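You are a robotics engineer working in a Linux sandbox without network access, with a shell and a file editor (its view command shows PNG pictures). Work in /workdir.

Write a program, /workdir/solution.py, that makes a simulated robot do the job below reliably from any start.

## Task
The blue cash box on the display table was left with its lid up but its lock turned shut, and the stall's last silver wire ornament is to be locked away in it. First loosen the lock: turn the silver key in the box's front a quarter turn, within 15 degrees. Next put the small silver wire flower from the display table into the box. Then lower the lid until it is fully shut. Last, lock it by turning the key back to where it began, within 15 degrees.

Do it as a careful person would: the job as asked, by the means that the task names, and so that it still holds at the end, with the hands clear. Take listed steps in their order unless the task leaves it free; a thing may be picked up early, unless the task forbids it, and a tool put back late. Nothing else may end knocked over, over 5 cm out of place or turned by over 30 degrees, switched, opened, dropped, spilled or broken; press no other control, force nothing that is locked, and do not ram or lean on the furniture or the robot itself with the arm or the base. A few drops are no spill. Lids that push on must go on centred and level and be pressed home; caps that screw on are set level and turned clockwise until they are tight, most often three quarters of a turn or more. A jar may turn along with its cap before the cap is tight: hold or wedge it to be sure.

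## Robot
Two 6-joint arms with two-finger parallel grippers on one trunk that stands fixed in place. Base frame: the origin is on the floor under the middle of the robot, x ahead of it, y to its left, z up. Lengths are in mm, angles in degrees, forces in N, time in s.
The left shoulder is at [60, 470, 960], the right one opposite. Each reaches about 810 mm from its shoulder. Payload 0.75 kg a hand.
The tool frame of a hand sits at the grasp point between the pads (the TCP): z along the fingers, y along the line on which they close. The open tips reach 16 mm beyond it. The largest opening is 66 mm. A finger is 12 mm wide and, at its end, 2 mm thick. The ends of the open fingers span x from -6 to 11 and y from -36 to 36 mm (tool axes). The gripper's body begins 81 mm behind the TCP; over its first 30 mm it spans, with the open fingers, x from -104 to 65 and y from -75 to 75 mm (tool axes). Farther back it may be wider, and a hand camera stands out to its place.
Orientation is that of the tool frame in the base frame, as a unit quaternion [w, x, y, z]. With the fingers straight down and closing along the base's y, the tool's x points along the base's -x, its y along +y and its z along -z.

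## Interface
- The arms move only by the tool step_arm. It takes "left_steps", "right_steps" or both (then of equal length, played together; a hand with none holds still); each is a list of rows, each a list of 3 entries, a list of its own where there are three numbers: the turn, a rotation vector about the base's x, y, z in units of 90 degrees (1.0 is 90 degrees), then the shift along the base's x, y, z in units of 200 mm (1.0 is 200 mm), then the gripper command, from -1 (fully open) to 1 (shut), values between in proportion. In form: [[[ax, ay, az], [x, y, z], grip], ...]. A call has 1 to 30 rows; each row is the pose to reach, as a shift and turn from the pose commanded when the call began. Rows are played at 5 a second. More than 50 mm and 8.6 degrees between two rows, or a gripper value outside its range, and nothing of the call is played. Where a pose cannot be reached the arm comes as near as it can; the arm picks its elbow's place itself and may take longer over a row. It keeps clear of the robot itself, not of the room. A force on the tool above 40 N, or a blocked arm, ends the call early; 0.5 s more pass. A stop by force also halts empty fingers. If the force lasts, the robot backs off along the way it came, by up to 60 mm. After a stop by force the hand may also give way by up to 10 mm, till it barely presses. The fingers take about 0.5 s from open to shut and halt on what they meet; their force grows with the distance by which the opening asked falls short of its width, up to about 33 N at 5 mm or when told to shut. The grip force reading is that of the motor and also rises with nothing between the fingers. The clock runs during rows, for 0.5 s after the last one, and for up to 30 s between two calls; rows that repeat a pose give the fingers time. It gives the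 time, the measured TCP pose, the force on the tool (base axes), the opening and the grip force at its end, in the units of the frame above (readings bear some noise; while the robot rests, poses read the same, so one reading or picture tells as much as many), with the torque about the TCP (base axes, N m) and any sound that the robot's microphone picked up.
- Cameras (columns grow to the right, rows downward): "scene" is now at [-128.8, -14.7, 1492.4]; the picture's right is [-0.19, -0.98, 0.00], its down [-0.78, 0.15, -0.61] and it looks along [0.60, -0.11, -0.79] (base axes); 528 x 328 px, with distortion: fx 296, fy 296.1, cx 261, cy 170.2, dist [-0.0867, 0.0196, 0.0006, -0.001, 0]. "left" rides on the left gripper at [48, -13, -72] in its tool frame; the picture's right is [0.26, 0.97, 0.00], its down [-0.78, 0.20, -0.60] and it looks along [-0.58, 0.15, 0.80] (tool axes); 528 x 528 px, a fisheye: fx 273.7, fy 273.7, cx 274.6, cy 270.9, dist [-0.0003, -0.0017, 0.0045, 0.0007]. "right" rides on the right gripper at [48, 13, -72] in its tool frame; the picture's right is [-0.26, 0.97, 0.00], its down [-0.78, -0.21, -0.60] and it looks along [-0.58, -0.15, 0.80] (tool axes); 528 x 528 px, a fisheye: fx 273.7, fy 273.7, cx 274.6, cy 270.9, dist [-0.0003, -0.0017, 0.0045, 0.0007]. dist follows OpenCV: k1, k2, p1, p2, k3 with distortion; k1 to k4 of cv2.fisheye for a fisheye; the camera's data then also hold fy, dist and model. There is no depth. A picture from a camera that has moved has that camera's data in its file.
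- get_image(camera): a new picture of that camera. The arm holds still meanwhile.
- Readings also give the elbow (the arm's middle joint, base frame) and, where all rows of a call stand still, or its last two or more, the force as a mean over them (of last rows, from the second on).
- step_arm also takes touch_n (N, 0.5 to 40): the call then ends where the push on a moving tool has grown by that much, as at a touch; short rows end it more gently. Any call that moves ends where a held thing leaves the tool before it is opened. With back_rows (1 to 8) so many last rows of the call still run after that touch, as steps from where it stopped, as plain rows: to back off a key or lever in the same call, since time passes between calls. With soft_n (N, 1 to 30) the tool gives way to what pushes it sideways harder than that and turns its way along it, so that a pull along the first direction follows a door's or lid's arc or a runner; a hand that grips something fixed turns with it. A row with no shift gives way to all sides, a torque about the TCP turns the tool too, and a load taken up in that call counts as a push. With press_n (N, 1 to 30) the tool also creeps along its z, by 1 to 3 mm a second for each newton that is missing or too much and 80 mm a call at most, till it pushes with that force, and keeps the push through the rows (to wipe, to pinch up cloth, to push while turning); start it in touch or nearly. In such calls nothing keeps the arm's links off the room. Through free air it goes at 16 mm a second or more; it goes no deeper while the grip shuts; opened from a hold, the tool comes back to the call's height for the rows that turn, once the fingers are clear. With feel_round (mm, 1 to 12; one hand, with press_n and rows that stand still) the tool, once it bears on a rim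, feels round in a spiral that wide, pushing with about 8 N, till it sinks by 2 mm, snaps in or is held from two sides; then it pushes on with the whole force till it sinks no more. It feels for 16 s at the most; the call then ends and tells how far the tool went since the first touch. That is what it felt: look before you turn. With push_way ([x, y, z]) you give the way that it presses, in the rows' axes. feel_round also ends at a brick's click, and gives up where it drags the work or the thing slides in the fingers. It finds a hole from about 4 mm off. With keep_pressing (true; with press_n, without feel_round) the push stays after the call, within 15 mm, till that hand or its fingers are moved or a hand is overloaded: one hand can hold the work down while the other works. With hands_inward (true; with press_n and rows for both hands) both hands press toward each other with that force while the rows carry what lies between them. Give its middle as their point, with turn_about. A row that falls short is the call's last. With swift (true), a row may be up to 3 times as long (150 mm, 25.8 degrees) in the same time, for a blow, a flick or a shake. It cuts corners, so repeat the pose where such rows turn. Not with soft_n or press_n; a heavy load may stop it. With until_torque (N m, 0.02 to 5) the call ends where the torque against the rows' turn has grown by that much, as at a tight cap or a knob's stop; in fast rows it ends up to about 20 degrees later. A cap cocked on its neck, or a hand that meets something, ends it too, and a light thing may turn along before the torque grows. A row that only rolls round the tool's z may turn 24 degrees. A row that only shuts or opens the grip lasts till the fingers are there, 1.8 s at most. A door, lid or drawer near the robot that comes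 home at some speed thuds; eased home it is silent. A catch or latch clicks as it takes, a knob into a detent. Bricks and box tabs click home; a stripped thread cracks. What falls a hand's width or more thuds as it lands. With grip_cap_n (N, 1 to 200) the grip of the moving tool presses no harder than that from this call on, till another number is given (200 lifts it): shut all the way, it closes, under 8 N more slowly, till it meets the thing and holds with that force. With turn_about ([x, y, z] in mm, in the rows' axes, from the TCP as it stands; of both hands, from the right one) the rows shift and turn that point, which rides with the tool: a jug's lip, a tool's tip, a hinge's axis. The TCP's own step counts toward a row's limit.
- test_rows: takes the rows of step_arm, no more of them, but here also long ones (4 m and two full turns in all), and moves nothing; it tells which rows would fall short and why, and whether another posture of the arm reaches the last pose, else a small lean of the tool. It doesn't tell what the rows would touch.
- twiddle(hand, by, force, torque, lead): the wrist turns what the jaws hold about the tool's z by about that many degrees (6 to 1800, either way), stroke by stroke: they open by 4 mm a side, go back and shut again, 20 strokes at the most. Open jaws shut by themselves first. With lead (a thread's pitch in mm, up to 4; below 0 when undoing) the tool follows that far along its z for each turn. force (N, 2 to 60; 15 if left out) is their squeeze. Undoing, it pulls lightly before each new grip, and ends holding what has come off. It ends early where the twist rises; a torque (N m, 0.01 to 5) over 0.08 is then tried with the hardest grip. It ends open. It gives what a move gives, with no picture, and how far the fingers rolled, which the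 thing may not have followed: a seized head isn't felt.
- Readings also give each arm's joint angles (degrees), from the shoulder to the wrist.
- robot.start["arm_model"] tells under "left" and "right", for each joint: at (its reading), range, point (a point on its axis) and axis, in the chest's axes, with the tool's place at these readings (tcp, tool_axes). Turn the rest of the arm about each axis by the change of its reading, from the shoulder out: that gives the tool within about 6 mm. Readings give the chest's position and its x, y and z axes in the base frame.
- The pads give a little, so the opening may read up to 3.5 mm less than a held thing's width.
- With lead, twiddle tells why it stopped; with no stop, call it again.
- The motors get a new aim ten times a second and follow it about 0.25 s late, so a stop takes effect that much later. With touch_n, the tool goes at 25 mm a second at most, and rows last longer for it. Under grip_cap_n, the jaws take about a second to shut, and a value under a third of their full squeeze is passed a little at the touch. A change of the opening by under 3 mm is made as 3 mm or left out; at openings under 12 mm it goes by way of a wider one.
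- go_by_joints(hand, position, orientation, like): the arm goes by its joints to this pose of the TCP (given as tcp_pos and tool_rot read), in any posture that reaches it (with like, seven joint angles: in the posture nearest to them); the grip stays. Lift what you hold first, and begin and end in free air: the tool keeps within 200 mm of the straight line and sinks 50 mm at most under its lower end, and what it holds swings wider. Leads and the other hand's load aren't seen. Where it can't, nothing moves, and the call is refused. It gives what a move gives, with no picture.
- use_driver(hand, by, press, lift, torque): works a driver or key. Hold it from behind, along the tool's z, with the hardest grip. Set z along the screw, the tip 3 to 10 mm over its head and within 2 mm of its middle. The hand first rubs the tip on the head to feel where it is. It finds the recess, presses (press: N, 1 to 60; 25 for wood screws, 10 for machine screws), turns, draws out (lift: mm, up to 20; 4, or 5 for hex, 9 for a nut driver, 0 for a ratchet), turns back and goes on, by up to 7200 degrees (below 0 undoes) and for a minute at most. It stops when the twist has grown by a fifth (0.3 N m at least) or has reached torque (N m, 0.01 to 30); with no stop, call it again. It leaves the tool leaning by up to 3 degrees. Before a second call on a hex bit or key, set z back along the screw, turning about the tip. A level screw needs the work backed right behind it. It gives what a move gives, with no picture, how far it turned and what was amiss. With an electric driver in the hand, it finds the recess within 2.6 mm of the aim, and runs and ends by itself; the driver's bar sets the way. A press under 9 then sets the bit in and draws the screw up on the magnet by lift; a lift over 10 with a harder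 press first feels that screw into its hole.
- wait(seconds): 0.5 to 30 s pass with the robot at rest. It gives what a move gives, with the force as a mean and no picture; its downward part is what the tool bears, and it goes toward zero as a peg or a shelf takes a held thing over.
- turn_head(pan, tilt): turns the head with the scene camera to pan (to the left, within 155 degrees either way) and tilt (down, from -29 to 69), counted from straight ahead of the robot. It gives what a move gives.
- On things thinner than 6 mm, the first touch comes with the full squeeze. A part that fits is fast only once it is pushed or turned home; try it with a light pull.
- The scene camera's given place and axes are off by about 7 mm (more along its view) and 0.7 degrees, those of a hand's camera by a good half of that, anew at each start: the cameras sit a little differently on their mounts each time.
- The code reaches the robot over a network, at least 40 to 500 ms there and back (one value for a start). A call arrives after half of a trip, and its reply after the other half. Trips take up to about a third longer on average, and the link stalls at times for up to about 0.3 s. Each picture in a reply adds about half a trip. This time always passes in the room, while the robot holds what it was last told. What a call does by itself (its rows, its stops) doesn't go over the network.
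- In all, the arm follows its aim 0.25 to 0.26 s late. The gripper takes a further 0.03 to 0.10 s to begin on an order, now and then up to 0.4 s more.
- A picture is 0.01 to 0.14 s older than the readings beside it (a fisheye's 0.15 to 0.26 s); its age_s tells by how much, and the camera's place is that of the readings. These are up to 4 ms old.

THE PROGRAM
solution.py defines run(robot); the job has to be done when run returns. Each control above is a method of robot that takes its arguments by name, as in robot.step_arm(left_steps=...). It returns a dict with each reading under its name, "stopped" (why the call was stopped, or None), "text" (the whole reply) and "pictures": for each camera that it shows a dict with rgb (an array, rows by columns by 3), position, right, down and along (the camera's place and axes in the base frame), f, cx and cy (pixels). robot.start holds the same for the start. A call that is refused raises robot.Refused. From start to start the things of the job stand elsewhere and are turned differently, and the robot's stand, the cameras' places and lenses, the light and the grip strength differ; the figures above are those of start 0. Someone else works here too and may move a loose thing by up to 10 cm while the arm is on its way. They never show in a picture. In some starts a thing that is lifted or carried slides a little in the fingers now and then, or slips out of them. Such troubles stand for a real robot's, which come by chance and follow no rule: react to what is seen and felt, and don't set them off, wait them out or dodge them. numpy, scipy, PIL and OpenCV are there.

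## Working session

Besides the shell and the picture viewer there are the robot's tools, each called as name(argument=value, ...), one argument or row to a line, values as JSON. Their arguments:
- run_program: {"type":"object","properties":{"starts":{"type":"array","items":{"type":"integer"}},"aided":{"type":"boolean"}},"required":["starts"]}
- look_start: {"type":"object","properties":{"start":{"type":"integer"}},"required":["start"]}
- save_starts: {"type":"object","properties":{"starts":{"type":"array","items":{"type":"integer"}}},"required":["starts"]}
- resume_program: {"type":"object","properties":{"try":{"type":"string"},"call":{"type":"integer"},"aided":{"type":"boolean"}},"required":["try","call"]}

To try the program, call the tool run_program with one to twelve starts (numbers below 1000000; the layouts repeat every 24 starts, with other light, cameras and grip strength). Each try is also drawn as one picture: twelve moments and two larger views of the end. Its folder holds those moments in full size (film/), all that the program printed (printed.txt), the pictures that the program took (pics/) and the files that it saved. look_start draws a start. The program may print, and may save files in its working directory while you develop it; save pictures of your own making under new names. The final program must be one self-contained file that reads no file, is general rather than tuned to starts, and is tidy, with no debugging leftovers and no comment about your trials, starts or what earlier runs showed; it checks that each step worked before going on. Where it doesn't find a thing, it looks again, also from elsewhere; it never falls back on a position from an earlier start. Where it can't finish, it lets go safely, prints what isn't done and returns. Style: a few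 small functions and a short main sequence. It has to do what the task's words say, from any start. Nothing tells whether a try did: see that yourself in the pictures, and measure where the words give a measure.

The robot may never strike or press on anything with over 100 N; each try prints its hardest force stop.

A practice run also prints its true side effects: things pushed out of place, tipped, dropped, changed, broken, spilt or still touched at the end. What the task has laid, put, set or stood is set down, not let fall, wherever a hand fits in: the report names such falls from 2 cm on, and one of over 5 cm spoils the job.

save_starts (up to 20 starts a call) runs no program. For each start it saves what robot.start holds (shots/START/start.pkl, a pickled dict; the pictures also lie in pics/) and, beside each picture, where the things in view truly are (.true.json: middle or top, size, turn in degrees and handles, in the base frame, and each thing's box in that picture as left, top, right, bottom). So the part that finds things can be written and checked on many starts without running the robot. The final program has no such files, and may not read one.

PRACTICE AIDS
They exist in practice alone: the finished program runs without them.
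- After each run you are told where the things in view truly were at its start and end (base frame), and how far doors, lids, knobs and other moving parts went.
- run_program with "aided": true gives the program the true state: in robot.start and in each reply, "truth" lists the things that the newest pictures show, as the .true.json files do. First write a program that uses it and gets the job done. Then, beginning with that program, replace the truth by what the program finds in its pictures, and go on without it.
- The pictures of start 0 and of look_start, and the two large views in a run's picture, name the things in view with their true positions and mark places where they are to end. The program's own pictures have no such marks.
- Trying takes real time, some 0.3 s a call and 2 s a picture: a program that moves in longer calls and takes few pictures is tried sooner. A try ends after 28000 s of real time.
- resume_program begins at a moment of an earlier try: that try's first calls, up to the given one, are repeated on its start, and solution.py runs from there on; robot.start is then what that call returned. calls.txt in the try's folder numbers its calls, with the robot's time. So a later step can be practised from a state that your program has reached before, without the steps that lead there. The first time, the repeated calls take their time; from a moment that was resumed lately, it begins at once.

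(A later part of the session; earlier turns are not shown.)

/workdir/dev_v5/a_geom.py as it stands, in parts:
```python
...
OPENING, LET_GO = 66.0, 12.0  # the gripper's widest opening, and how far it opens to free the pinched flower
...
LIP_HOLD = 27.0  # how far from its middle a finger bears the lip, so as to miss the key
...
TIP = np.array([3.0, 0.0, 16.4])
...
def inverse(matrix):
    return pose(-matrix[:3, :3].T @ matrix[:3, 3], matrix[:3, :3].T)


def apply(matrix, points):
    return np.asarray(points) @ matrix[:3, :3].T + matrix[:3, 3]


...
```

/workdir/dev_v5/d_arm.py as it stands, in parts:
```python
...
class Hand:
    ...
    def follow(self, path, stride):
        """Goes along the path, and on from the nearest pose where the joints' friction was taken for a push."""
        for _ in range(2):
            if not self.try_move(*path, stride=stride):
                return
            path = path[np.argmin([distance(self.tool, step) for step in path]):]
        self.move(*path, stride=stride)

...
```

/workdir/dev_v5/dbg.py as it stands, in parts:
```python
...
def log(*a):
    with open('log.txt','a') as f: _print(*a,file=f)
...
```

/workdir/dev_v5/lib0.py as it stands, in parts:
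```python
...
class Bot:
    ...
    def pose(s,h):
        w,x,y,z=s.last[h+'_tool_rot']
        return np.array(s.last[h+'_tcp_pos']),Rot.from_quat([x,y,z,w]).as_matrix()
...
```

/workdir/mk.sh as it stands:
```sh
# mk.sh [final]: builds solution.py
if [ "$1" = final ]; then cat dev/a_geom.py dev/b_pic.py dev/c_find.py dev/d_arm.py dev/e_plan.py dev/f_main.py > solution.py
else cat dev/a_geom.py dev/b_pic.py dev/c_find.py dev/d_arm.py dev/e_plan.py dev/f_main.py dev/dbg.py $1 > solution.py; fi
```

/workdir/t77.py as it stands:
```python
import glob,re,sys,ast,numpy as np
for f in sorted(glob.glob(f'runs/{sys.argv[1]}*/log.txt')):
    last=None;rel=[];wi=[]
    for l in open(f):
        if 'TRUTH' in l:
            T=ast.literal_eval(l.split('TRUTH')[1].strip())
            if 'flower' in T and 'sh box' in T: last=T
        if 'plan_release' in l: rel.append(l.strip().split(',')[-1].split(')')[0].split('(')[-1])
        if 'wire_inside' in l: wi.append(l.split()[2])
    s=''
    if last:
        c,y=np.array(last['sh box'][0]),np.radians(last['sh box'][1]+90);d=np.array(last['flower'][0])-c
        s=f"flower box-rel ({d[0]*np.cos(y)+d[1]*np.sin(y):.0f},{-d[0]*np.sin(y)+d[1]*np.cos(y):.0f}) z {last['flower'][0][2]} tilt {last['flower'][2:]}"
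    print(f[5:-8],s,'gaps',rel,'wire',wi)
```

run_program(
  starts=[341,342,338,350,344,359,365,366,362,374,368,390],
  aided=true,
)

```text
start 341: the program ran to its end; ended at 198 s after 132 calls; force stops 0; side effects: none; picture: runs/033_start341/film.png
truly, at the start (base frame, mm): cash box key middle [502.0, 117.0, 774.0], turned to 0.0 degrees (shut 0.0, open 90.0); wire flower middle [620.0, -60.0, 762.0], turned 110.0 degrees; cash box middle [586.0, 145.0, 768.0], turned -70.0 degrees; cash box lid middle [707.0, 189.0, 874.0], turned to 105.0 degrees (shut 0.0, open 105.0); green flower card middle [775.0, 339.0, 1019.0], turned -90.0 degrees; potted scarlet roses middle [585.0, 459.0, 813.0], turned -90.0 degrees; pink flower card middle [799.0, 281.0, 1107.0], turned -90.0 degrees; purple flower card middle [775.0, 339.0, 1220.0], turned -90.0 degrees; big colourful bouquet middle [721.0, 598.0, 1005.0], turned -90.0 degrees; potted pink roses middle [538.0, -200.0, 814.0], turned -90.0 degrees; card spinner carousel middle [845.0, 309.0, 1022.0], turned to 0.0 degrees (shut 0.0, open 360.0); pink and red flower card middle [844.0, 363.0, 1107.0], turned 150.0 degrees; teal flower card middle [799.0, 281.0, 867.0], turned -90.0 degrees
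truly, at the end (base frame, mm): cash box key middle [501.0, 114.0, 774.0], turned to 0.0 degrees (shut 0.0, open 90.0); cash box middle [585.0, 144.0, 768.0], turned -69.0 degrees; cash box lid middle [582.0, 142.0, 816.0], turned to -0.0 degrees (shut 0.0, open 105.0); black loop flower middle [564.0, -463.0, 836.0], turned -89.0 degrees; potted pink roses middle [538.0, -200.0, 814.0], turned -88.0 degrees; contact card bundle middle [562.0, -339.0, 773.0], turned -104.0 degrees; picture sign middle [614.0, -352.0, 826.0], turned -104.0 degrees; business card stand middle [562.0, -339.0, 760.0], turned -104.0 degrees; potted scarlet roses middle [585.0, 459.0, 813.0], turned -90.0 degrees
truly, parts that move: cash box key turns from 0 (shut) to 90 (open) degrees: 0 at the start, 0 to 90 on the way, 0 at the end; cash box lid turns from 0 (shut) to 105 (open) degrees: 105 at the start, -0 to 105 on the way, -0 at the end; card spinner carousel turns from 0 (shut) to 360 (open) degrees: 0 at the start, 0 to 0 on the way, 0 at the end
Putting the flower in: the flower is not in the box yet

start 342: the program ran to its end; ended at 199 s after 119 calls; force stops 0; side effects: none; picture: runs/033_start342/film.png
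truly, at the start (base frame, mm): wire flower middle [594.0, -158.0, 762.0], turned 78.0 degrees; cash box middle [578.0, 87.0, 768.0], turned -75.0 degrees; cash box lid middle [702.0, 121.0, 874.0], turned to 105.0 degrees (shut 0.0, open 105.0); potted pink roses middle [538.0, -250.0, 814.0], turned -90.0 degrees
truly, at the end (base frame, mm): cash box key middle [491.0, 61.0, 774.0], turned to 0.0 degrees (shut 0.0, open 90.0); cash box middle [577.0, 85.0, 768.0], turned -73.0 degrees; cash box lid middle [574.0, 84.0, 816.0], turned to -0.0 degrees (shut 0.0, open 105.0); potted pink roses middle [538.0, -250.0, 814.0], turned -90.0 degrees; black loop flower middle [564.0, -513.0, 836.0], turned -89.0 degrees; contact card bundle middle [562.0, -389.0, 773.0], turned -104.0 degrees; picture sign middle [614.0, -402.0, 826.0], turned -104.0 degrees; potted scarlet roses middle [585.0, 409.0, 813.0], turned -90.0 degrees; business card stand middle [562.0, -389.0, 760.0], turned -104.0 degrees
truly, parts that move: cash box lid turns from 0 (shut) to 105 (open) degrees: 105 at the start, -0 to 105 on the way, -0 at the end; cash box key turns from 0 (shut) to 90 (open) degrees: 0 at the start, 0 to 90 on the way, 0 at the end; card spinner carousel turns from 0 (shut) to 360 (open) degrees: 0 at the start, 0 to 0 on the way, 0 at the end
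Putting the flower in: the flower is not where it was

start 338: the program ran to its end; ended at 165 s after 108 calls; force stops 0; side effects: none; picture: runs/033_start338/film.png
truly, at the start (base frame, mm): wire flower middle [587.0, -133.0, 762.0], turned 22.0 degrees; cash box middle [586.0, 95.0, 768.0], turned -70.0 degrees; cash box lid middle [707.0, 139.0, 874.0], turned to 105.0 degrees (shut 0.0, open 105.0); potted pink roses middle [538.0, -250.0, 814.0], turned -90.0 degrees
truly, at the end (base frame, mm): cash box key middle [503.0, 63.0, 774.0], turned to 0.0 degrees (shut 0.0, open 90.0); cash box middle [587.0, 94.0, 768.0], turned -69.0 degrees; cash box lid middle [583.0, 92.0, 816.0], turned to -0.0 degrees (shut 0.0, open 105.0); potted pink roses middle [538.0, -250.0, 814.0], turned -90.0 degrees; black loop flower middle [564.0, -513.0, 836.0], turned -89.0 degrees; contact card bundle middle [562.0, -389.0, 773.0], turned -104.0 degrees; picture sign middle [614.0, -402.0, 826.0], turned -104.0 degrees; potted scarlet roses middle [585.0, 409.0, 813.0], turned -90.0 degrees; business card stand middle [562.0, -389.0, 760.0], turned -104.0 degrees
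truly, parts that move: cash box lid turns from 0 (shut) to 105 (open) degrees: 105 at the start, -0 to 105 on the way, -0 at the end; cash box key turns from 0 (shut) to 90 (open) degrees: 0 at the start, 0 to 89.9 on the way, 0 at the end; card spinner carousel turns from 0 (shut) to 360 (open) degrees: 0 at the start, 0 to 0 on the way, 0 at the end

start 350: the program ran to its end; ended at 151 s after 105 calls; force stops 0; side effects: none; picture: runs/033_start350/film.png
truly, at the start (base frame, mm): cash box key middle [502.0, 67.0, 774.0], turned to 0.0 degrees (shut 0.0, open 90.0); wire flower middle [564.0, -121.0, 762.0], turned 132.0 degrees; cash box middle [586.0, 95.0, 768.0], turned -70.0 degrees; cash box lid middle [707.0, 139.0, 874.0], turned to 105.0 degrees (shut 0.0, open 105.0); potted pink roses middle [538.0, -250.0, 814.0], turned -90.0 degrees
truly, at the end (base frame, mm): cash box key middle [501.0, 63.0, 774.0], turned to 0.0 degrees (shut 0.0, open 90.0); cash box middle [585.0, 93.0, 768.0], turned -69.0 degrees; cash box lid middle [581.0, 91.0, 816.0], turned to -0.0 degrees (shut 0.0, open 105.0); potted pink roses middle [538.0, -250.0, 814.0], turned -90.0 degrees; black loop flower middle [563.0, -513.0, 836.0], turned -89.0 degrees; contact card bundle middle [561.0, -389.0, 773.0], turned -104.0 degrees; picture sign middle [614.0, -402.0, 826.0], turned -104.0 degrees; potted scarlet roses middle [585.0, 409.0, 813.0], turned -90.0 degrees; business card stand middle [561.0, -389.0, 760.0], turned -104.0 degrees
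truly, parts that move: cash box key turns from 0 (shut) to 90 (open) degrees: 0 at the start, 0 to 90 on the way, 0 at the end; cash box lid turns from 0 (shut) to 105 (open) degrees: 105 at the start, -0 to 105 on the way, -0 at the end; card spinner carousel turns from 0 (shut) to 360 (open) degrees: 0 at the start, 0 to 0 on the way, 0 at the end

start 344: the program ran to its end; ended at 174 s after 124 calls; force stops 0; side effects: none; picture: runs/033_start344/film.png
truly, at the start (base frame, mm): cash box key middle [502.0, 67.0, 774.0], turned to 0.0 degrees (shut 0.0, open 90.0); wire flower middle [569.0, -119.0, 762.0], turned 74.0 degrees; cash box middle [586.0, 95.0, 768.0], turned -70.0 degrees; cash box lid middle [707.0, 139.0, 874.0], turned to 105.0 degrees (shut 0.0, open 105.0); potted scarlet roses middle [585.0, 409.0, 813.0], turned -90.0 degrees; green flower card middle [775.0, 289.0, 1019.0], turned -90.0 degrees; potted pink roses middle [538.0, -250.0, 814.0], turned -90.0 degrees; pink flower card middle [799.0, 231.0, 1107.0], turned -90.0 degrees; purple flower card middle [775.0, 289.0, 1220.0], turned -90.0 degrees
truly, at the end (base frame, mm): cash box key middle [503.0, 61.0, 774.0], turned to 0.0 degrees (shut 0.0, open 90.0); cash box middle [587.0, 92.0, 768.0], turned -68.0 degrees; cash box lid middle [583.0, 91.0, 816.0], turned to -0.0 degrees (shut 0.0, open 105.0); potted pink roses middle [538.0, -250.0, 814.0], turned -92.0 degrees; black loop flower middle [563.0, -513.0, 836.0], turned -89.0 degrees; contact card bundle middle [561.0, -389.0, 773.0], turned -104.0 degrees; picture sign middle [614.0, -402.0, 826.0], turned -104.0 degrees; potted scarlet roses middle [585.0, 409.0, 813.0], turned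 -90.0 degrees; business card stand middle [561.0, -389.0, 760.0], turned -104.0 degrees
truly, parts that move: cash box key turns from 0 (shut) to 90 (open) degrees: 0 at the start, 0 to 89.9 on the way, 0 at the end; cash box lid turns from 0 (shut) to 105 (open) degrees: 105 at the start, -0 to 105 on the way, -0 at the end; card spinner carousel turns from 0 (shut) to 360 (open) degrees: 0 at the start, 0 to 0 on the way, 0 at the end
Putting the flower in: the flower is not where it was

start 359: the program ran to its end; ended at 166 s after 106 calls; force stops 0; side effects: none; picture: runs/033_start359/film.png
truly, at the start (base frame, mm): cash box key middle [566.0, 51.0, 774.0], turned to 0.0 degrees (shut 0.0, open 90.0); wire flower middle [609.0, -102.0, 762.0], turned -111.0 degrees; cash box middle [641.0, 97.0, 768.0], turned -57.0 degrees; cash box lid middle [749.0, 168.0, 874.0], turned to 105.0 degrees (shut 0.0, open 105.0)
truly, at the end (base frame, mm): cash box key middle [565.0, 50.0, 774.0], turned to 0.4 degrees (shut 0.0, open 90.0); cash box middle [641.0, 97.0, 768.0], turned -57.0 degrees; cash box lid middle [638.0, 95.0, 816.0], turned to -0.0 degrees (shut 0.0, open 105.0); potted pink roses middle [588.0, -250.0, 814.0], turned -90.0 degrees; black loop flower middle [613.0, -513.0, 836.0], turned -89.0 degrees; contact card bundle middle [611.0, -389.0, 773.0], turned -104.0 degrees; picture sign middle [664.0, -402.0, 826.0], turned -104.0 degrees
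truly, parts that move: cash box key turns from 0 (shut) to 90 (open) degrees: 0 at the start, 0 to 89.6 on the way, 0.4 at the end; cash box lid turns from 0 (shut) to 105 (open) degrees: 105 at the start, -0 to 105 on the way, -0 at the end; card spinner carousel turns from 0 (shut) to 360 (open) degrees: 0 at the start, 0 to 0 on the way, 0 at the end

start 365: the program ran to its end; ended at 189 s after 133 calls; force stops 0; side effects: none; picture: runs/033_start365/film.png
truly, at the start (base frame, mm): cash box key middle [502.0, 117.0, 774.0], turned to 0.0 degrees (shut 0.0, open 90.0); wire flower middle [620.0, -60.0, 762.0], turned 110.0 degrees; cash box middle [586.0, 145.0, 768.0], turned -70.0 degrees; cash box lid middle [707.0, 189.0, 874.0], turned to 105.0 degrees (shut 0.0, open 105.0); potted pink roses middle [538.0, -200.0, 814.0], turned -90.0 degrees; potted scarlet roses middle [585.0, 459.0, 813.0], turned -90.0 degrees; green flower card middle [775.0, 339.0, 1019.0], turned -90.0 degrees
truly, at the end (base frame, mm): cash box key middle [502.0, 115.0, 774.0], turned to 0.0 degrees (shut 0.0, open 90.0); cash box middle [586.0, 144.0, 768.0], turned -69.0 degrees; cash box lid middle [582.0, 143.0, 816.0], turned to -0.0 degrees (shut 0.0, open 105.0); black loop flower middle [563.0, -463.0, 836.0], turned -89.0 degrees; potted pink roses middle [538.0, -200.0, 814.0], turned -84.0 degrees; contact card bundle middle [561.0, -339.0, 773.0], turned -104.0 degrees; picture sign middle [614.0, -352.0, 826.0], turned -104.0 degrees; business card stand middle [561.0, -339.0, 760.0], turned -104.0 degrees; potted scarlet roses middle [585.0, 459.0, 813.0], turned -90.0 degrees
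truly, parts that move: cash box key turns from 0 (shut) to 90 (open) degrees: 0 at the start, 0 to 90 on the way, 0 at the end; cash box lid turns from 0 (shut) to 105 (open) degrees: 105 at the start, -0 to 105 on the way, -0 at the end; card spinner carousel turns from 0 (shut) to 360 (open) degrees: 0 at the start, 0 to 0 on the way, 0 at the end
Putting the flower in: the flower is not in the box yet

start 366: the program ran to its end; ended at 151 s after 105 calls; force stops 0; side effects: none; picture: runs/033_start366/film.png
truly, at the start (base frame, mm): cash box key middle [491.0, 66.0, 774.0], turned to 0.0 degrees (shut 0.0, open 90.0); wire flower middle [594.0, -158.0, 762.0], turned 78.0 degrees; cash box middle [578.0, 87.0, 768.0], turned -75.0 degrees; cash box lid middle [702.0, 121.0, 874.0], turned to 105.0 degrees (shut 0.0, open 105.0); potted pink roses middle [538.0, -250.0, 814.0], turned -90.0 degrees
truly, at the end (base frame, mm): cash box key middle [494.0, 62.0, 774.0], turned to 0.0 degrees (shut 0.0, open 90.0); cash box middle [579.0, 85.0, 768.0], turned -73.0 degrees; cash box lid middle [576.0, 84.0, 816.0], turned to -0.0 degrees (shut 0.0, open 105.0); potted pink roses middle [538.0, -250.0, 814.0], turned -90.0 degrees; black loop flower middle [563.0, -513.0, 836.0], turned -89.0 degrees; contact card bundle middle [561.0, -389.0, 773.0], turned -104.0 degrees; picture sign middle [614.0, -402.0, 826.0], turned -104.0 degrees; potted scarlet roses middle [585.0, 409.0, 813.0], turned -90.0 degrees; business card stand middle [561.0, -389.0, 760.0], turned -104.0 degrees
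truly, parts that move: cash box key turns from 0 (shut) to 90 (open) degrees: 0 at the start, 0 to 90 on the way, 0 at the end; cash box lid turns from 0 (shut) to 105 (open) degrees: 105 at the start, -0 to 105 on the way, -0 at the end; card spinner carousel turns from 0 (shut) to 360 (open) degrees: 0 at the start, 0 to 0 on the way, 0 at the end

start 362: the program ran to its end; ended at 148 s after 109 calls; force stops 0; side effects: none; picture: runs/033_start362/film.png
truly, at the start (base frame, mm): cash box key middle [502.0, 67.0, 774.0], turned to 0.0 degrees (shut 0.0, open 90.0); wire flower middle [587.0, -133.0, 762.0], turned 22.0 degrees; cash box middle [586.0, 95.0, 768.0], turned -70.0 degrees; cash box lid middle [707.0, 139.0, 874.0], turned to 105.0 degrees (shut 0.0, open 105.0); potted pink roses middle [538.0, -250.0, 814.0], turned -90.0 degrees
truly, at the end (base frame, mm): cash box key middle [500.0, 59.0, 774.0], turned to 0.0 degrees (shut 0.0, open 90.0); cash box middle [583.0, 91.0, 768.0], turned -68.0 degrees; cash box lid middle [580.0, 89.0, 816.0], turned to -0.0 degrees (shut 0.0, open 105.0); potted pink roses middle [538.0, -250.0, 814.0], turned -90.0 degrees; black loop flower middle [563.0, -513.0, 836.0], turned -89.0 degrees; contact card bundle middle [561.0, -389.0, 773.0], turned -104.0 degrees; picture sign middle [614.0, -402.0, 826.0], turned -104.0 degrees; potted scarlet roses middle [585.0, 409.0, 813.0], turned -90.0 degrees; business card stand middle [561.0, -389.0, 760.0], turned -104.0 degrees
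truly, parts that move: cash box key turns from 0 (shut) to 90 (open) degrees: 0 at the start, 0 to 90 on the way, 0 at the end; cash box lid turns from 0 (shut) to 105 (open) degrees: 105 at the start, -0 to 105 on the way, -0 at the end; card spinner carousel turns from 0 (shut) to 360 (open) degrees: 0 at the start, 0 to 0 on the way, 0 at the end

start 374: the program ran to its end; ended at 150 s after 107 calls; force stops 0; side effects: none; picture: runs/033_start374/film.png
truly, at the start (base frame, mm): cash box key middle [502.0, 67.0, 774.0], turned to 0.0 degrees (shut 0.0, open 90.0); wire flower middle [564.0, -121.0, 762.0], turned 132.0 degrees; cash box middle [586.0, 95.0, 768.0], turned -70.0 degrees; cash box lid middle [707.0, 139.0, 874.0], turned to 105.0 degrees (shut 0.0, open 105.0); potted pink roses middle [538.0, -250.0, 814.0], turned -90.0 degrees
truly, at the end (base frame, mm): cash box key middle [502.0, 64.0, 774.0], turned to 0.0 degrees (shut 0.0, open 90.0); cash box middle [586.0, 93.0, 768.0], turned -69.0 degrees; cash box lid middle [582.0, 92.0, 816.0], turned to -0.0 degrees (shut 0.0, open 105.0); potted pink roses middle [538.0, -250.0, 814.0], turned -90.0 degrees; black loop flower middle [563.0, -513.0, 836.0], turned -89.0 degrees; contact card bundle middle [561.0, -389.0, 773.0], turned -104.0 degrees; picture sign middle [614.0, -402.0, 826.0], turned -104.0 degrees; potted scarlet roses middle [585.0, 409.0, 813.0], turned -90.0 degrees; business card stand middle [561.0, -389.0, 760.0], turned -104.0 degrees
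truly, parts that move: cash box key turns from 0 (shut) to 90 (open) degrees: 0 at the start, 0 to 90 on the way, 0 at the end; cash box lid turns from 0 (shut) to 105 (open) degrees: 105 at the start, -0 to 105 on the way, -0 at the end; card spinner carousel turns from 0 (shut) to 360 (open) degrees: 0 at the start, 0 to 0 on the way, 0 at the end

start 368: the program ran to its end; ended at 173 s after 103 calls; force stops 0; side effects: none; picture: runs/033_start368/film.png
truly, at the start (base frame, mm): cash box key middle [502.0, 67.0, 774.0], turned to 0.0 degrees (shut 0.0, open 90.0); wire flower middle [569.0, -119.0, 762.0], turned 74.0 degrees; cash box middle [586.0, 95.0, 768.0], turned -70.0 degrees; cash box lid middle [707.0, 139.0, 874.0], turned to 105.0 degrees (shut 0.0, open 105.0); potted scarlet roses middle [585.0, 409.0, 813.0], turned -90.0 degrees; green flower card middle [775.0, 289.0, 1019.0], turned -90.0 degrees; pink flower card middle [799.0, 231.0, 1107.0], turned -90.0 degrees; purple flower card middle [775.0, 289.0, 1220.0], turned -90.0 degrees
truly, at the end (base frame, mm): cash box key middle [500.0, 60.0, 774.0], turned to 0.0 degrees (shut 0.0, open 90.0); cash box middle [584.0, 91.0, 768.0], turned -68.0 degrees; cash box lid middle [580.0, 90.0, 816.0], turned to -0.0 degrees (shut 0.0, open 105.0); potted pink roses middle [538.0, -250.0, 814.0], turned -90.0 degrees; black loop flower middle [564.0, -513.0, 836.0], turned -89.0 degrees; contact card bundle middle [562.0, -389.0, 773.0], turned -104.0 degrees; picture sign middle [614.0, -402.0, 826.0], turned -104.0 degrees; potted scarlet roses middle [585.0, 409.0, 813.0], turned -90.0 degrees; business card stand middle [562.0, -389.0, 760.0], turned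 -104.0 degrees
truly, parts that move: cash box key turns from 0 (shut) to 90 (open) degrees: 0 at the start, 0 to 90 on the way, 0 at the end; cash box lid turns from 0 (shut) to 105 (open) degrees: 105 at the start, -0 to 105 on the way, -0 at the end; card spinner carousel turns from 0 (shut) to 360 (open) degrees: 0 at the start, 0 to 0 on the way, 0 at the end

start 390: the program ran to its end; ended at 152 s after 110 calls; force stops 0; side effects: none; picture: runs/033_start390/film.png
truly, at the start (base frame, mm): wire flower middle [594.0, -158.0, 762.0], turned 78.0 degrees; cash box middle [578.0, 87.0, 768.0], turned -75.0 degrees; cash box lid middle [702.0, 121.0, 874.0], turned to 105.0 degrees (shut 0.0, open 105.0); potted pink roses middle [538.0, -250.0, 814.0], turned -90.0 degrees
truly, at the end (base frame, mm): cash box key middle [492.0, 66.0, 774.0], turned to 0.0 degrees (shut 0.0, open 90.0); cash box middle [578.0, 88.0, 768.0], turned -75.0 degrees; cash box lid middle [574.0, 87.0, 816.0], turned to -0.0 degrees (shut 0.0, open 105.0); potted pink roses middle [538.0, -250.0, 814.0], turned -90.0 degrees; black loop flower middle [564.0, -513.0, 836.0], turned -89.0 degrees; contact card bundle middle [562.0, -389.0, 773.0], turned -104.0 degrees; picture sign middle [614.0, -402.0, 826.0], turned -104.0 degrees; potted scarlet roses middle [585.0, 409.0, 813.0], turned -90.0 degrees; business card stand middle [562.0, -389.0, 760.0], turned -104.0 degrees
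truly, parts that move: cash box lid turns from 0 (shut) to 105 (open) degrees: 105 at the start, -0 to 105 on the way, -0 at the end; cash box key turns from 0 (shut) to 90 (open) degrees: 0 at the start, 0 to 90 on the way, 0 at the end; card spinner carousel turns from 0 (shut) to 360 (open) degrees: 0 at the start, 0 to 0 on the way, 0 at the end
```

```bash
cd /workdir && python t77.py 033; for r in runs/033*; do echo "== $r"; grep "plan_pick\|plan_aside\|cap_n': 12\|MSG" $r/log.txt | sed 's/box-rel.* w / w /; s/ F .*//' | cut -c1-120 | tr '\n' '|'; echo; grep -c thud $r/log.txt; done
```

```text
033_start338 flower box-rel (-33,-83) z 764.0 tilt [0] gaps ['1.0'] wire ['500']
033_start341 flower box-rel (-35,-91) z 764.0 tilt [0] gaps ['19.0', '11.5'] wire ['333']
033_start342 flower box-rel (-33,-77) z 764.0 tilt [0] gaps ['1.0'] wire ['459']
033_start344 flower box-rel (-45,-84) z 764.0 tilt [0] gaps ['8.5'] wire ['476']
033_start350 flower box-rel (-40,-83) z 764.0 tilt [0] gaps ['1.0'] wire ['553']
033_start359 flower box-rel (-32,-89) z 764.0 tilt [0] gaps ['11.5'] wire ['406']
033_start362 flower box-rel (-24,-78) z 764.0 tilt [0] gaps ['1.0'] wire ['347']
033_start365 flower box-rel (-15,65) z 764.0 tilt [0] gaps ['19.0', '1.0'] wire ['547']
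033_start366 flower box-rel (-21,-74) z 764.0 tilt [0] gaps ['5.5'] wire ['392']
033_start368 flower box-rel (-8,-67) z 764.0 tilt [0] gaps ['4.0'] wire ['385']
033_start374 flower box-rel (-38,-82) z 764.0 tilt [0] gaps ['2.5'] wire ['441']
033_start390 flower box-rel (-22,-79) z 764.0 tilt [0] gaps ['1.0'] wire ['353']
== runs/033_start338
  > plan_pick [-2. 42. 66.] (0.5s)|  [63.7] r step_arm {'grip_cap_n': 12}  w 7.8 20.2|
0
== runs/033_start341
  > plan_pick [10. 48. 66.] (0.2s)|  [58.2] r step_arm {'grip_cap_n': 12}  w 46.9 10.6|  > plan_aside None (3.9s)|  > plan_aside 24 (4.1s)|MSG Putting the flower in: the flower is not in the box yet|  > plan_pick [-2.  48.  63.8] (0.4s)|  [105.7] r step_arm {'grip_cap_n': 12}  w 7.3 23.6|
0
== runs/033_start342
  > plan_pick [-32.  42.  66.] (0.3s)|MSG Putting the flower in: the flower is not where it was|  > plan_pick [22. 56. 66.] (0.3s)|  [91.8] r step_arm {'grip_cap_n': 12}  w 8.3 19.3|
0
== runs/033_start344
  > plan_pick [28.  65.  63.8] (0.4s)|MSG Putting the flower in: the flower is not where it was|  > plan_pick [-44.  42.  66.] (0.5s)|  [81.4] r step_arm {'grip_cap_n': 12}  w 9.2 12.8|
1
== runs/033_start350
  > plan_pick [-8.  42.  62.6] (0.4s)|  [57.8] r step_arm {'grip_cap_n': 12}  w 7.9 14.1|
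1
== runs/033_start359
  > plan_pick [28. 56. 66.] (0.4s)|  [62.1] r step_arm {'grip_cap_n': 12}  w 8.5 13.0|
1
== runs/033_start362
  > plan_pick [-8.  42.  54.2] (0.5s)|  [57.4] r step_arm {'grip_cap_n': 12}  w 8.4 18.7|
1
== runs/033_start365
  > plan_pick [10. 48. 66.] (0.3s)|  [54.7] r step_arm {'grip_cap_n': 12}  w 47.2 10.4|  > plan_aside 16 (4.2s)|MSG Putting the flower in: the flower is not in the box yet|  > plan_pick [-40.   42.   45.8] (0.3s)|  [95.2] l step_arm {'grip_cap_n': 12}  w 7.8 14.9|
0
== runs/033_start366
  > plan_pick [-32.  42.  66.] (0.4s)|  [55.7] r step_arm {'grip_cap_n': 12}  w 28.1 0.1|  [57.4] r step_arm {'grip_cap_n': 12}  w 8.4 11.7|
0
== runs/033_start368
  > plan_pick [ 4. 56. 66.] (0.3s)|  [65.7] r step_arm {'grip_cap_n': 12}  w 8.6 14.0|
1
== runs/033_start374
  > plan_pick [-8.  48.  62.6] (0.5s)|  [56.0] r step_arm {'grip_cap_n': 12}  w 8.4 15.3|
0
== runs/033_start390
  > plan_pick [-32.  42.  66.] (0.4s)|  [58.0] r step_arm {'grip_cap_n': 12}  w 8.3 21.1|
0
```

```bash
cd /workdir && grep -B2 -A1 thud runs/033*/log.txt | cut -c1-260; grep -c thud runs/02[678]*/log.txt | grep -v ":0"
```

```text
runs/033_start344/log.txt-    TRUTH {'ox key': [89.6], 'flower': [[575.0, -1.0, 764.0], -151.0, 0], 'sh box': [[586.0, 94.0, 768.0], -70.0, 0], 'ox lid': [5.9], ' roses': [[538.0, -250.0, 814.0], -92.0, 0]}
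runs/033_start344/log.txt-  [126.6] l step_arm  box-rel [-82.2  26.2 101.2] q [ 58.  47.  79. -71.  58.  31.] w 66.0 0.1 F [-10.  20.   3.] M [-0.2  0.1 -0.4]  
runs/033_start344/log.txt:  [131.6] l step_arm  box-rel [-94.4  22.7  89.6] q [ 59.  48.  80. -72.  58.  33.] w 65.6 0.1 F [ 2. -3.  5.] M [ 0.2 -0.   0.3]  ['heard: thud']
runs/033_start344/log.txt-  [133.2] l step_arm  box-rel [-125.1   24.1  106.8] q [ 62.  45.  82. -70.  61.  33.] w 65.6 0.0 F [ 11. -17.  -9.] M [-0.2  0.1 -0.4]  
--
runs/033_start350/log.txt-    TRUTH {'ox key': [89.8], 'flower': [[577.0, 3.0, 764.0], -148.0, 0], 'sh box': [[586.0, 95.0, 768.0], -70.0, 0], 'ox lid': [5.8], ' roses': [[538.0, -250.0, 814.0], -90.0, 0]}
runs/033_start350/log.txt-  [103.7] l step_arm  box-rel [-83.1  25.4 101.6] q [ 56.  47.  80. -69.  58.  30.] w 66.0 1.2 F [-8. 14.  2.] M [-0.2  0.1 -0.4]  
runs/033_start350/log.txt:  [108.5] l step_arm  box-rel [-94.2  23.9  88.5] q [ 58.  48.  81. -70.  58.  33.] w 65.7 0.0 F [ 1. -1.  4.] M [0.1 0.  0.2]  ['heard: thud']
runs/033_start350/log.txt-  [110.2] l step_arm  box-rel [-124.4   24.5  106.4] q [ 61.  44.  84. -69.  60.  34.] w 65.7 0.0 F [ 11. -18. -10.] M [-0.1  0.1 -0.4]  
--
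runs/033_start359/log.txt-    TRUTH {'ox key': [89.4], 'flower': [[661.0, 5.0, 764.0], -150.0, 0], 'sh box': [[640.0, 97.0, 768.0], -57.0, 0], 'ox lid': [6.0], ' roses': [[635.0, 409.0, 813.0], -90.0, 0]}
runs/033_start359/log.txt-  [112.0] l step_arm  box-rel [-82.   28.5  99.3] q [ 54.  57.  61. -72.  59.  20.] w 65.9 0.1 F [  6.  -8. -10.] M [-0.1 -0.1 -0.4]  
runs/033_start359/log.txt:  [116.8] l step_arm  box-rel [-95.5  23.7  90.3] q [ 55.  58.  61. -73.  58.  23.] w 65.9 0.0 F [-13.  20.   7.] M [-0.2  0.2 -0.3]  ['heard: thud']
runs/033_start359/log.txt-  [118.6] l step_arm  box-rel [-122.8   33.4  107.2] q [ 58.  54.  65. -72.  61.  24.] w 65.9 0.0 F [ 15. -20.  -9.] M [-0.1  0.  -0.4]  
--
runs/033_start362/log.txt-    TRUTH {'ox key': [89.9], 'flower': [[590.0, 14.0, 764.0], 32.0, 0], 'sh box': [[586.0, 95.0, 768.0], -70.0, 0], 'ox lid': [5.4], ' roses': [[538.0, -250.0, 814.0], -90.0, 0]}
runs/033_start362/log.txt-  [102.4] l step_arm  box-rel [-83.4  23.8 101.7] q [ 56.  48.  78. -68.  60.  29.] w 65.8 0.7 F [  5.  -5. -10.] M [ 0.  -0.1 -0.2]  
runs/033_start362/log.txt:  [107.2] l step_arm  box-rel [-95.4  24.4  89.5] q [ 58.  49.  79. -69.  60.  31.] w 65.5 0.1 F [ 2. -3.  4.] M [-0.2  0.2 -0.1]  ['heard: thud']
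runs/033_start362/log.txt-  [108.8] l step_arm  box-rel [-124.3   26.3  106.4] q [ 61.  46.  82. -67.  63.  32.] w 65.5 0.0 F [ 10. -15.  -9.] M [-0.1  0.  -0.3]  
--
runs/033_start368/log.txt-    TRUTH {'ox key': [89.6], 'flower': [[602.0, 28.0, 764.0], 40.0, 0], 'sh box': [[585.0, 95.0, 768.0], -70.0, 0], 'ox lid': [7.2], ' roses': [[538.0, -250.0, 814.0], -90.0, 0]}
runs/033_start368/log.txt-  [117.9] l step_arm  box-rel [-78.6  27.2 102.2] q [ 57.  47.  79. -71.  58.  30.] w 66.0 0.0 F [-3. 11.  2.] M [-0.1  0.  -0.5]  
runs/033_start368/log.txt:  [123.8] l step_arm  box-rel [-99.4  25.5  85.4] q [ 59.  48.  81. -72.  58.  34.] w 66.0 0.0 F [-2.  4.  4.] M [-0.1  0.1 -0.2]  ['heard: thud']
runs/033_start368/log.txt-  [125.6] l step_arm  box-rel [-128.9   24.4  104.5] q [ 62.  45.  82. -70.  61.  34.] w 66.0 0.1 F [ 10. -17.  -9.] M [-0.2  0.1 -0.4]  
runs/026_start276/log.txt:1
runs/027_start289/log.txt:1
runs/027_start297/log.txt:1
```

```bash
cd /workdir && grep -n "" runs/033_start344/log.txt | sed -n '/plan_lid/,/thud/p' | grep -v "  fit" | cut -c1-230; grep -n "" runs/033_start344/calls.txt | sed -n 84,104p; cat dev/e7.py
```

```text
128:  > plan_lid ((13, 102, -30, 48), -5) (0.4s)
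129:  [107.3] l go_by_joints  box-rel [-65.2  31.9 144.7] q [ 56.  45.  74. -68.  62.  18.] w 65.6 0.0 F [-12.  17.   4.] M [0.2 0.  0.4]  
130:  [108.3] l step_arm  box-rel [-111.    29.3  130.7] q [ 62.  45.  77. -69.  65.  25.] w 65.6 0.0 F [  8. -15.  -4.] M [-0.3  0.2 -0.3]  
131:  photo 20
132:    TRUTH {'ox key': [89.4], 'flower': [[575.0, -1.0, 764.0], -151.0, 0], 'sh box': [[586.0, 94.0, 768.0], -70.0, 0], 'ox lid': [105.0], ' roses': [[585.0, 409.0, 813.0], -90.0, 0]}
135:  [109.7] l step_arm  box-rel [-112.    16.9  197.6] q [ 62.  39.  75. -66.  68.  18.] w 65.6 0.1 F [-1.  4. -8.] M [-0.2 -0.1 -0.4]  
136:  [111.5] l go_by_joints  box-rel [ 82.1 132.4 244.2] q [ 25.  25.  79. -12.  39. -19.] w 65.6 0.1 F [17. -9. -1.] M [0.3 0.4 0.1]  
137:  [112.4] l step_arm  box-rel [ 88.4 129.7 263.9] q [ 24.  24.  78. -11.  38. -20.] w 65.6 0.0 F [-1. -1. -7.] M [0.1 0.5 0.1]  
138:  photo 21
139:    TRUTH {'ox key': [89.4], 'flower': [[575.0, -1.0, 764.0], -151.0, 0], 'sh box': [[586.0, 94.0, 768.0], -70.0, 0], 'ox lid': [105.0], ' roses': [[585.0, 409.0, 813.0], -90.0, 0]}
142:  [113.5] l step_arm  box-rel [ 88.4 129.8 264.6] q [ 25.  24.  76. -17.  38. -14.] w 65.6 0.1 F [-19.  10.  -5.] M [-0.2 -0.3 -0.1]  
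143:  [114.5] l step_arm  box-rel [117.7 115.1 226.1] q [ 24.  33.  70. -16.  36. -15.] w 65.6 0.1 F [-20.   8.  -2.] M [0.2 0.4 0.1]  
144:  photo 22
145:    TRUTH {'ox key': [89.4], 'flower': [[575.0, -1.0, 764.0], -151.0, 0], 'sh box': [[586.0, 94.0, 768.0], -70.0, 0], 'ox lid': [105.0], ' roses': [[585.0, 409.0, 813.0], -90.0, 0]}
148:  [115.6] l step_arm  box-rel [117.5 112.7 227.9] q [ 24.  34.  69. -14.  35. -18.] w 65.6 0.0 F [-20.   9.  -1.] M [0.3 0.4 0.1]  
149:  [117.8] l step_arm  box-rel [146.2  97.3 188.8] q [ 22.  43.  60. -12.  35. -20.] w 65.6 0.0 F [-27.  10.  -2.] M [-0.1 -0.4 -0.1]  
150:  photo 23
151:    TRUTH {'ox key': [89.4], 'flower': [[575.0, -1.0, 764.0], -151.0, 0], 'sh box': [[586.0, 94.0, 768.0], -70.0, 0], 'ox lid': [105.0], ' roses': [[585.0, 409.0, 813.0], -90.0, 0]}
152:  [120.8] l step_arm  box-rel [ 44.3  67.5 204. ] q [ 36.  33.  75. -38.  38.  -9.] w 65.6 0.0 F [-1.  1.  3.] M [-0.3 -0.2 -0.2]  
153:  [124.8] l step_arm  box-rel [-65.3  30.3 102.8] q [ 56.  47.  80. -73.  56.  30.] w 66.0 1.1 F [-10.  17.   3.] M [-0.3  0.2 -0.3]  
154:  photo 24
155:    TRUTH {'ox key': [89.6], 'flower': [[575.0, -1.0, 764.0], -151.0, 0], 'sh box': [[586.0, 94.0, 768.0], -70.0, 0], 'ox lid': [5.9], ' roses': [[538.0, -250.0, 814.0], -92.0, 0]}
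156:  [126.6] l step_arm  box-rel [-82.2  26.2 101.2] q [ 58.  47.  79. -71.  58.  31.] w 66.0 0.1 F [-10.  20.   3.] M [-0.2  0.1 -0.4]  
157:  [131.6] l step_arm  box-rel [-94.4  22.7  89.6] q [ 59.  48.  80. -72.  58.  33.] w 65.6 0.1 F [ 2. -3.  5.] M [ 0.2 -0.   0.3]  ['heard: thud']
84:84 112.5 s get_image
85:85 113.5 s step_arm
86:86 114.5 s step_arm
87:87 114.6 s get_image
88:88 115.6 s step_arm
89:89 117.8 s step_arm
90:90 117.9 s get_image
91:91 120.8 s step_arm
92:92 124.8 s step_arm
93:93 124.9 s get_image
94:94 126.6 s step_arm
95:95 131.6 s step_arm
96:96 133.2 s step_arm
97:97 134.2 s step_arm
98:98 135.7 s step_arm
99:99 137.7 s go_by_joints
100:100 138.8 s turn_head
101:101 138.9 s get_image
102:102 145.5 s turn_head
103:103 145.6 s get_image
104:104 149.2 s go_by_joints
def run(robot):
    hands,box=setup(robot)
    h=hands['left']
    def fork(a,pitch,back=0,yaw=-20,y=95):
        p=apply(lid_pose(a),[-170,y,6]);z=heading(yaw,pitch)
        return box.pose@pose(p,tool_axes(z,np.cross(Z,z)))@pose((6-back)*Z)
    h.swing(fork(105,55,110),[25,30,60,-18,54,-58])
    h.look();tr(robot)
    h.move(fork(105,55,50));h.look();tr(robot)
    h.settle(fork(105,55,50));h.look()
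    h.move(fork(105,55,0),stride=15);h.settle(fork(105,55,0));h.look();tr(robot)
    for a,p in ((95,55),(85,55),(75,55),(60,50)):
        h.move(fork(a,p),stride=15);h.photograph();tr(robot)
    h.move(fork(60,50,50),stride=10);tr(robot)
    robot.wait(seconds=3);tr(robot);h.photograph()
```

```bash
cd /workdir && cat > dev/hk6.py <<'E'
# hook: only the lid, in small steps
def _lid(hand):
    r=hand.robot.get_image(camera='scene');T={t['name']:t for t in r['truth']}
    return T['cash box lid']['now']
def slip_out(hand, box, axes):
    tipof=lambda:apply(inverse(box.pose)@hand.tool,TIP-Y*OPENING/2)
    log('EXP start',tipof(),_lid(hand))
    P=lambda tip:pose(apply(box.pose, tip), axes) @ pose(Y * OPENING / 2 - TIP)
    hand.follow([P([-86,LIP_HOLD,66])],stride=4);log('EXP above',tipof(),_lid(hand))
    for k in range(1,9):
        hand.clicked=False
        hand.follow([P([-86-10*k/6,LIP_HOLD,66-19*k/6])],stride=1);log('EXP',k,tipof(),_lid(hand),'thud' in hand.state['text'])
def stow_flower(box,flower): pass
_tk=turn_key
def turn_key(hands,box,goal):
    if goal==90: _tk(hands,box,goal)
E
sh mk.sh dev/hk6.py; python -c "import solution"
```

```text
(no output)
```

run_program(
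  starts=[344,350,359,362,368,374],
  aided=true,
)

```text
start 344: the program ran to its end; ended at 86 s after 71 calls; force stops 0; side effects: none; picture: runs/034_start344/film.png
truly, at the start (base frame, mm): cash box key middle [502.0, 67.0, 774.0], turned to 0.0 degrees (shut 0.0, open 90.0); wire flower middle [569.0, -119.0, 762.0], turned 74.0 degrees; cash box middle [586.0, 95.0, 768.0], turned -70.0 degrees; cash box lid middle [707.0, 139.0, 874.0], turned to 105.0 degrees (shut 0.0, open 105.0); potted scarlet roses middle [585.0, 409.0, 813.0], turned -90.0 degrees; green flower card middle [775.0, 289.0, 1019.0], turned -90.0 degrees; potted pink roses middle [538.0, -250.0, 814.0], turned -90.0 degrees; pink flower card middle [799.0, 231.0, 1107.0], turned -90.0 degrees; purple flower card middle [775.0, 289.0, 1220.0], turned -90.0 degrees
truly, at the end (base frame, mm): cash box key middle [500.0, 66.0, 768.0], turned to 89.9 degrees (shut 0.0, open 90.0); wire flower middle [569.0, -119.0, 762.0], turned 74.0 degrees; cash box middle [585.0, 93.0, 768.0], turned -69.0 degrees; cash box lid middle [581.0, 92.0, 816.0], turned to -0.0 degrees (shut 0.0, open 105.0); potted pink roses middle [538.0, -250.0, 814.0], turned -90.0 degrees; black loop flower middle [563.0, -513.0, 836.0], turned -89.0 degrees; potted scarlet roses middle [585.0, 409.0, 813.0], turned -90.0 degrees; contact card bundle middle [561.0, -389.0, 773.0], turned -104.0 degrees; picture sign middle [614.0, -402.0, 826.0], turned -104.0 degrees; business card stand middle [561.0, -389.0, 760.0], turned -104.0 degrees
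truly, parts that move: cash box key turns from 0 (shut) to 90 (open) degrees: 0 at the start, 0 to 89.9 on the way, 89.9 at the end; cash box lid turns from 0 (shut) to 105 (open) degrees: 105 at the start, 0 to 105 on the way, -0 at the end; card spinner carousel turns from 0 (shut) to 360 (open) degrees: 0 at the start, 0 to 0 on the way, 0 at the end

start 350: the program ran to its end; ended at 88 s after 71 calls; force stops 0; side effects: none; picture: runs/034_start350/film.png
truly, at the start (base frame, mm): cash box key middle [502.0, 67.0, 774.0], turned to 0.0 degrees (shut 0.0, open 90.0); wire flower middle [564.0, -121.0, 762.0], turned 132.0 degrees; cash box middle [586.0, 95.0, 768.0], turned -70.0 degrees; cash box lid middle [707.0, 139.0, 874.0], turned to 105.0 degrees (shut 0.0, open 105.0); potted pink roses middle [538.0, -250.0, 814.0], turned -90.0 degrees
truly, at the end (base frame, mm): cash box key middle [501.0, 66.0, 768.0], turned to 89.7 degrees (shut 0.0, open 90.0); wire flower middle [564.0, -121.0, 762.0], turned 132.0 degrees; cash box middle [586.0, 93.0, 768.0], turned -69.0 degrees; cash box lid middle [582.0, 92.0, 816.0], turned to -0.0 degrees (shut 0.0, open 105.0); potted pink roses middle [538.0, -250.0, 814.0], turned -90.0 degrees; black loop flower middle [563.0, -513.0, 836.0], turned -89.0 degrees; contact card bundle middle [561.0, -389.0, 773.0], turned -104.0 degrees; picture sign middle [614.0, -402.0, 826.0], turned -104.0 degrees; potted scarlet roses middle [585.0, 409.0, 813.0], turned -90.0 degrees; business card stand middle [561.0, -389.0, 760.0], turned -104.0 degrees
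truly, parts that move: cash box key turns from 0 (shut) to 90 (open) degrees: 0 at the start, 0 to 89.7 on the way, 89.7 at the end; cash box lid turns from 0 (shut) to 105 (open) degrees: 105 at the start, -0 to 105 on the way, -0 at the end; card spinner carousel turns from 0 (shut) to 360 (open) degrees: 0 at the start, 0 to 0 on the way, 0 at the end

start 359: the program ran to its end; ended at 85 s after 56 calls; force stops 0; side effects: none; picture: runs/034_start359/film.png
truly, at the start (base frame, mm): cash box key middle [566.0, 51.0, 774.0], turned to 0.0 degrees (shut 0.0, open 90.0); wire flower middle [609.0, -102.0, 762.0], turned -111.0 degrees; cash box middle [641.0, 97.0, 768.0], turned -57.0 degrees; cash box lid middle [749.0, 168.0, 874.0], turned to 105.0 degrees (shut 0.0, open 105.0)
truly, at the end (base frame, mm): cash box key middle [623.0, -11.0, 768.0], turned to 89.3 degrees (shut 0.0, open 90.0); wire flower middle [609.0, -102.0, 762.0], turned -111.0 degrees; cash box middle [692.0, 46.0, 768.0], turned -47.0 degrees; cash box lid middle [787.0, 133.0, 874.0], turned to 105.0 degrees (shut 0.0, open 105.0); potted pink roses middle [588.0, -250.0, 814.0], turned -90.0 degrees; black loop flower middle [613.0, -513.0, 836.0], turned -89.0 degrees; contact card bundle middle [611.0, -389.0, 773.0], turned -104.0 degrees; picture sign middle [664.0, -402.0, 826.0], turned -104.0 degrees
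truly, parts that move: cash box key turns from 0 (shut) to 90 (open) degrees: 0 at the start, 0 to 89.3 on the way, 89.3 at the end; cash box lid turns from 0 (shut) to 105 (open) degrees: 105 at the start, 105 to 105 on the way, 105 at the end
Unlocking the box: the box has been moved
Shutting the lid: the lid is out of reach
Shutting the lid: the lid is out of reach
Shutting the lid: the lid is out of reach
Shutting the lid: the lid is out of reach
Shutting the lid: the lid is out of reach
Shutting the lid: the lid is out of reach
Shutting the lid: the lid is out of reach
Shutting the lid: the lid is out of reach
Not done: Shutting the lid
Not done: Locking the box

start 362: the program ran to its end; ended at 88 s after 73 calls; force stops 0; side effects: none; picture: runs/034_start362/film.png
truly, at the start (base frame, mm): cash box key middle [502.0, 67.0, 774.0], turned to 0.0 degrees (shut 0.0, open 90.0); wire flower middle [587.0, -133.0, 762.0], turned 22.0 degrees; cash box middle [586.0, 95.0, 768.0], turned -70.0 degrees; cash box lid middle [707.0, 139.0, 874.0], turned to 105.0 degrees (shut 0.0, open 105.0); potted pink roses middle [538.0, -250.0, 814.0], turned -90.0 degrees
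truly, at the end (base frame, mm): cash box key middle [499.0, 65.0, 768.0], turned to 89.8 degrees (shut 0.0, open 90.0); wire flower middle [587.0, -133.0, 762.0], turned 22.0 degrees; cash box middle [583.0, 93.0, 768.0], turned -69.0 degrees; cash box lid middle [580.0, 91.0, 816.0], turned to -0.0 degrees (shut 0.0, open 105.0); potted pink roses middle [538.0, -250.0, 814.0], turned -90.0 degrees; black loop flower middle [563.0, -513.0, 836.0], turned -89.0 degrees; contact card bundle middle [561.0, -389.0, 773.0], turned -104.0 degrees; potted scarlet roses middle [585.0, 409.0, 813.0], turned -90.0 degrees; picture sign middle [614.0, -402.0, 826.0], turned -104.0 degrees; business card stand middle [561.0, -389.0, 760.0], turned -104.0 degrees
truly, parts that move: cash box key turns from 0 (shut) to 90 (open) degrees: 0 at the start, 0 to 89.8 on the way, 89.8 at the end; cash box lid turns from 0 (shut) to 105 (open) degrees: 105 at the start, -0 to 105 on the way, -0 at the end; card spinner carousel turns from 0 (shut) to 360 (open) degrees: 0 at the start, 0 to 0 on the way, 0 at the end

start 368: the program ran to its end; ended at 107 s after 71 calls; force stops 0; side effects: none; picture: runs/034_start368/film.png
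truly, at the start (base frame, mm): cash box key middle [502.0, 67.0, 774.0], turned to 0.0 degrees (shut 0.0, open 90.0); wire flower middle [569.0, -119.0, 762.0], turned 74.0 degrees; cash box middle [586.0, 95.0, 768.0], turned -70.0 degrees; cash box lid middle [707.0, 139.0, 874.0], turned to 105.0 degrees (shut 0.0, open 105.0); potted scarlet roses middle [585.0, 409.0, 813.0], turned -90.0 degrees; green flower card middle [775.0, 289.0, 1019.0], turned -90.0 degrees; pink flower card middle [799.0, 231.0, 1107.0], turned -90.0 degrees; purple flower card middle [775.0, 289.0, 1220.0], turned -90.0 degrees
truly, at the end (base frame, mm): cash box key middle [499.0, 64.0, 768.0], turned to 89.7 degrees (shut 0.0, open 90.0); wire flower middle [569.0, -119.0, 762.0], turned 74.0 degrees; cash box middle [584.0, 93.0, 768.0], turned -69.0 degrees; cash box lid middle [580.0, 91.0, 816.0], turned to -0.0 degrees (shut 0.0, open 105.0); potted pink roses middle [538.0, -250.0, 814.0], turned -90.0 degrees; black loop flower middle [564.0, -513.0, 836.0], turned -89.0 degrees; contact card bundle middle [562.0, -389.0, 773.0], turned -104.0 degrees; picture sign middle [614.0, -402.0, 826.0], turned -104.0 degrees; potted scarlet roses middle [585.0, 409.0, 813.0], turned -90.0 degrees; business card stand middle [562.0, -389.0, 760.0], turned -104.0 degrees
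truly, parts that move: cash box key turns from 0 (shut) to 90 (open) degrees: 0 at the start, 0 to 89.7 on the way, 89.7 at the end; cash box lid turns from 0 (shut) to 105 (open) degrees: 105 at the start, -0 to 105 on the way, -0 at the end; card spinner carousel turns from 0 (shut) to 360 (open) degrees: 0 at the start, 0 to 0 on the way, 0 at the end

start 374: the program ran to its end; ended at 89 s after 73 calls; force stops 0; side effects: none; picture: runs/034_start374/film.png
truly, at the start (base frame, mm): cash box key middle [502.0, 67.0, 774.0], turned to 0.0 degrees (shut 0.0, open 90.0); wire flower middle [564.0, -121.0, 762.0], turned 132.0 degrees; cash box middle [586.0, 95.0, 768.0], turned -70.0 degrees; cash box lid middle [707.0, 139.0, 874.0], turned to 105.0 degrees (shut 0.0, open 105.0); potted pink roses middle [538.0, -250.0, 814.0], turned -90.0 degrees
truly, at the end (base frame, mm): cash box key middle [501.0, 66.0, 768.0], turned to 89.8 degrees (shut 0.0, open 90.0); wire flower middle [564.0, -121.0, 762.0], turned 132.0 degrees; cash box middle [586.0, 93.0, 768.0], turned -69.0 degrees; cash box lid middle [582.0, 92.0, 816.0], turned to -0.0 degrees (shut 0.0, open 105.0); potted pink roses middle [538.0, -250.0, 814.0], turned -90.0 degrees; black loop flower middle [563.0, -513.0, 836.0], turned -89.0 degrees; contact card bundle middle [561.0, -389.0, 773.0], turned -104.0 degrees; picture sign middle [614.0, -402.0, 826.0], turned -104.0 degrees; potted scarlet roses middle [585.0, 409.0, 813.0], turned -90.0 degrees; business card stand middle [561.0, -389.0, 760.0], turned -104.0 degrees
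truly, parts that move: cash box key turns from 0 (shut) to 90 (open) degrees: 0 at the start, 0 to 89.8 on the way, 89.8 at the end; cash box lid turns from 0 (shut) to 105 (open) degrees: 105 at the start, -0 to 105 on the way, -0 at the end; card spinner carousel turns from 0 (shut) to 360 (open) degrees: 0 at the start, 0 to 0 on the way, 0 at the end
```

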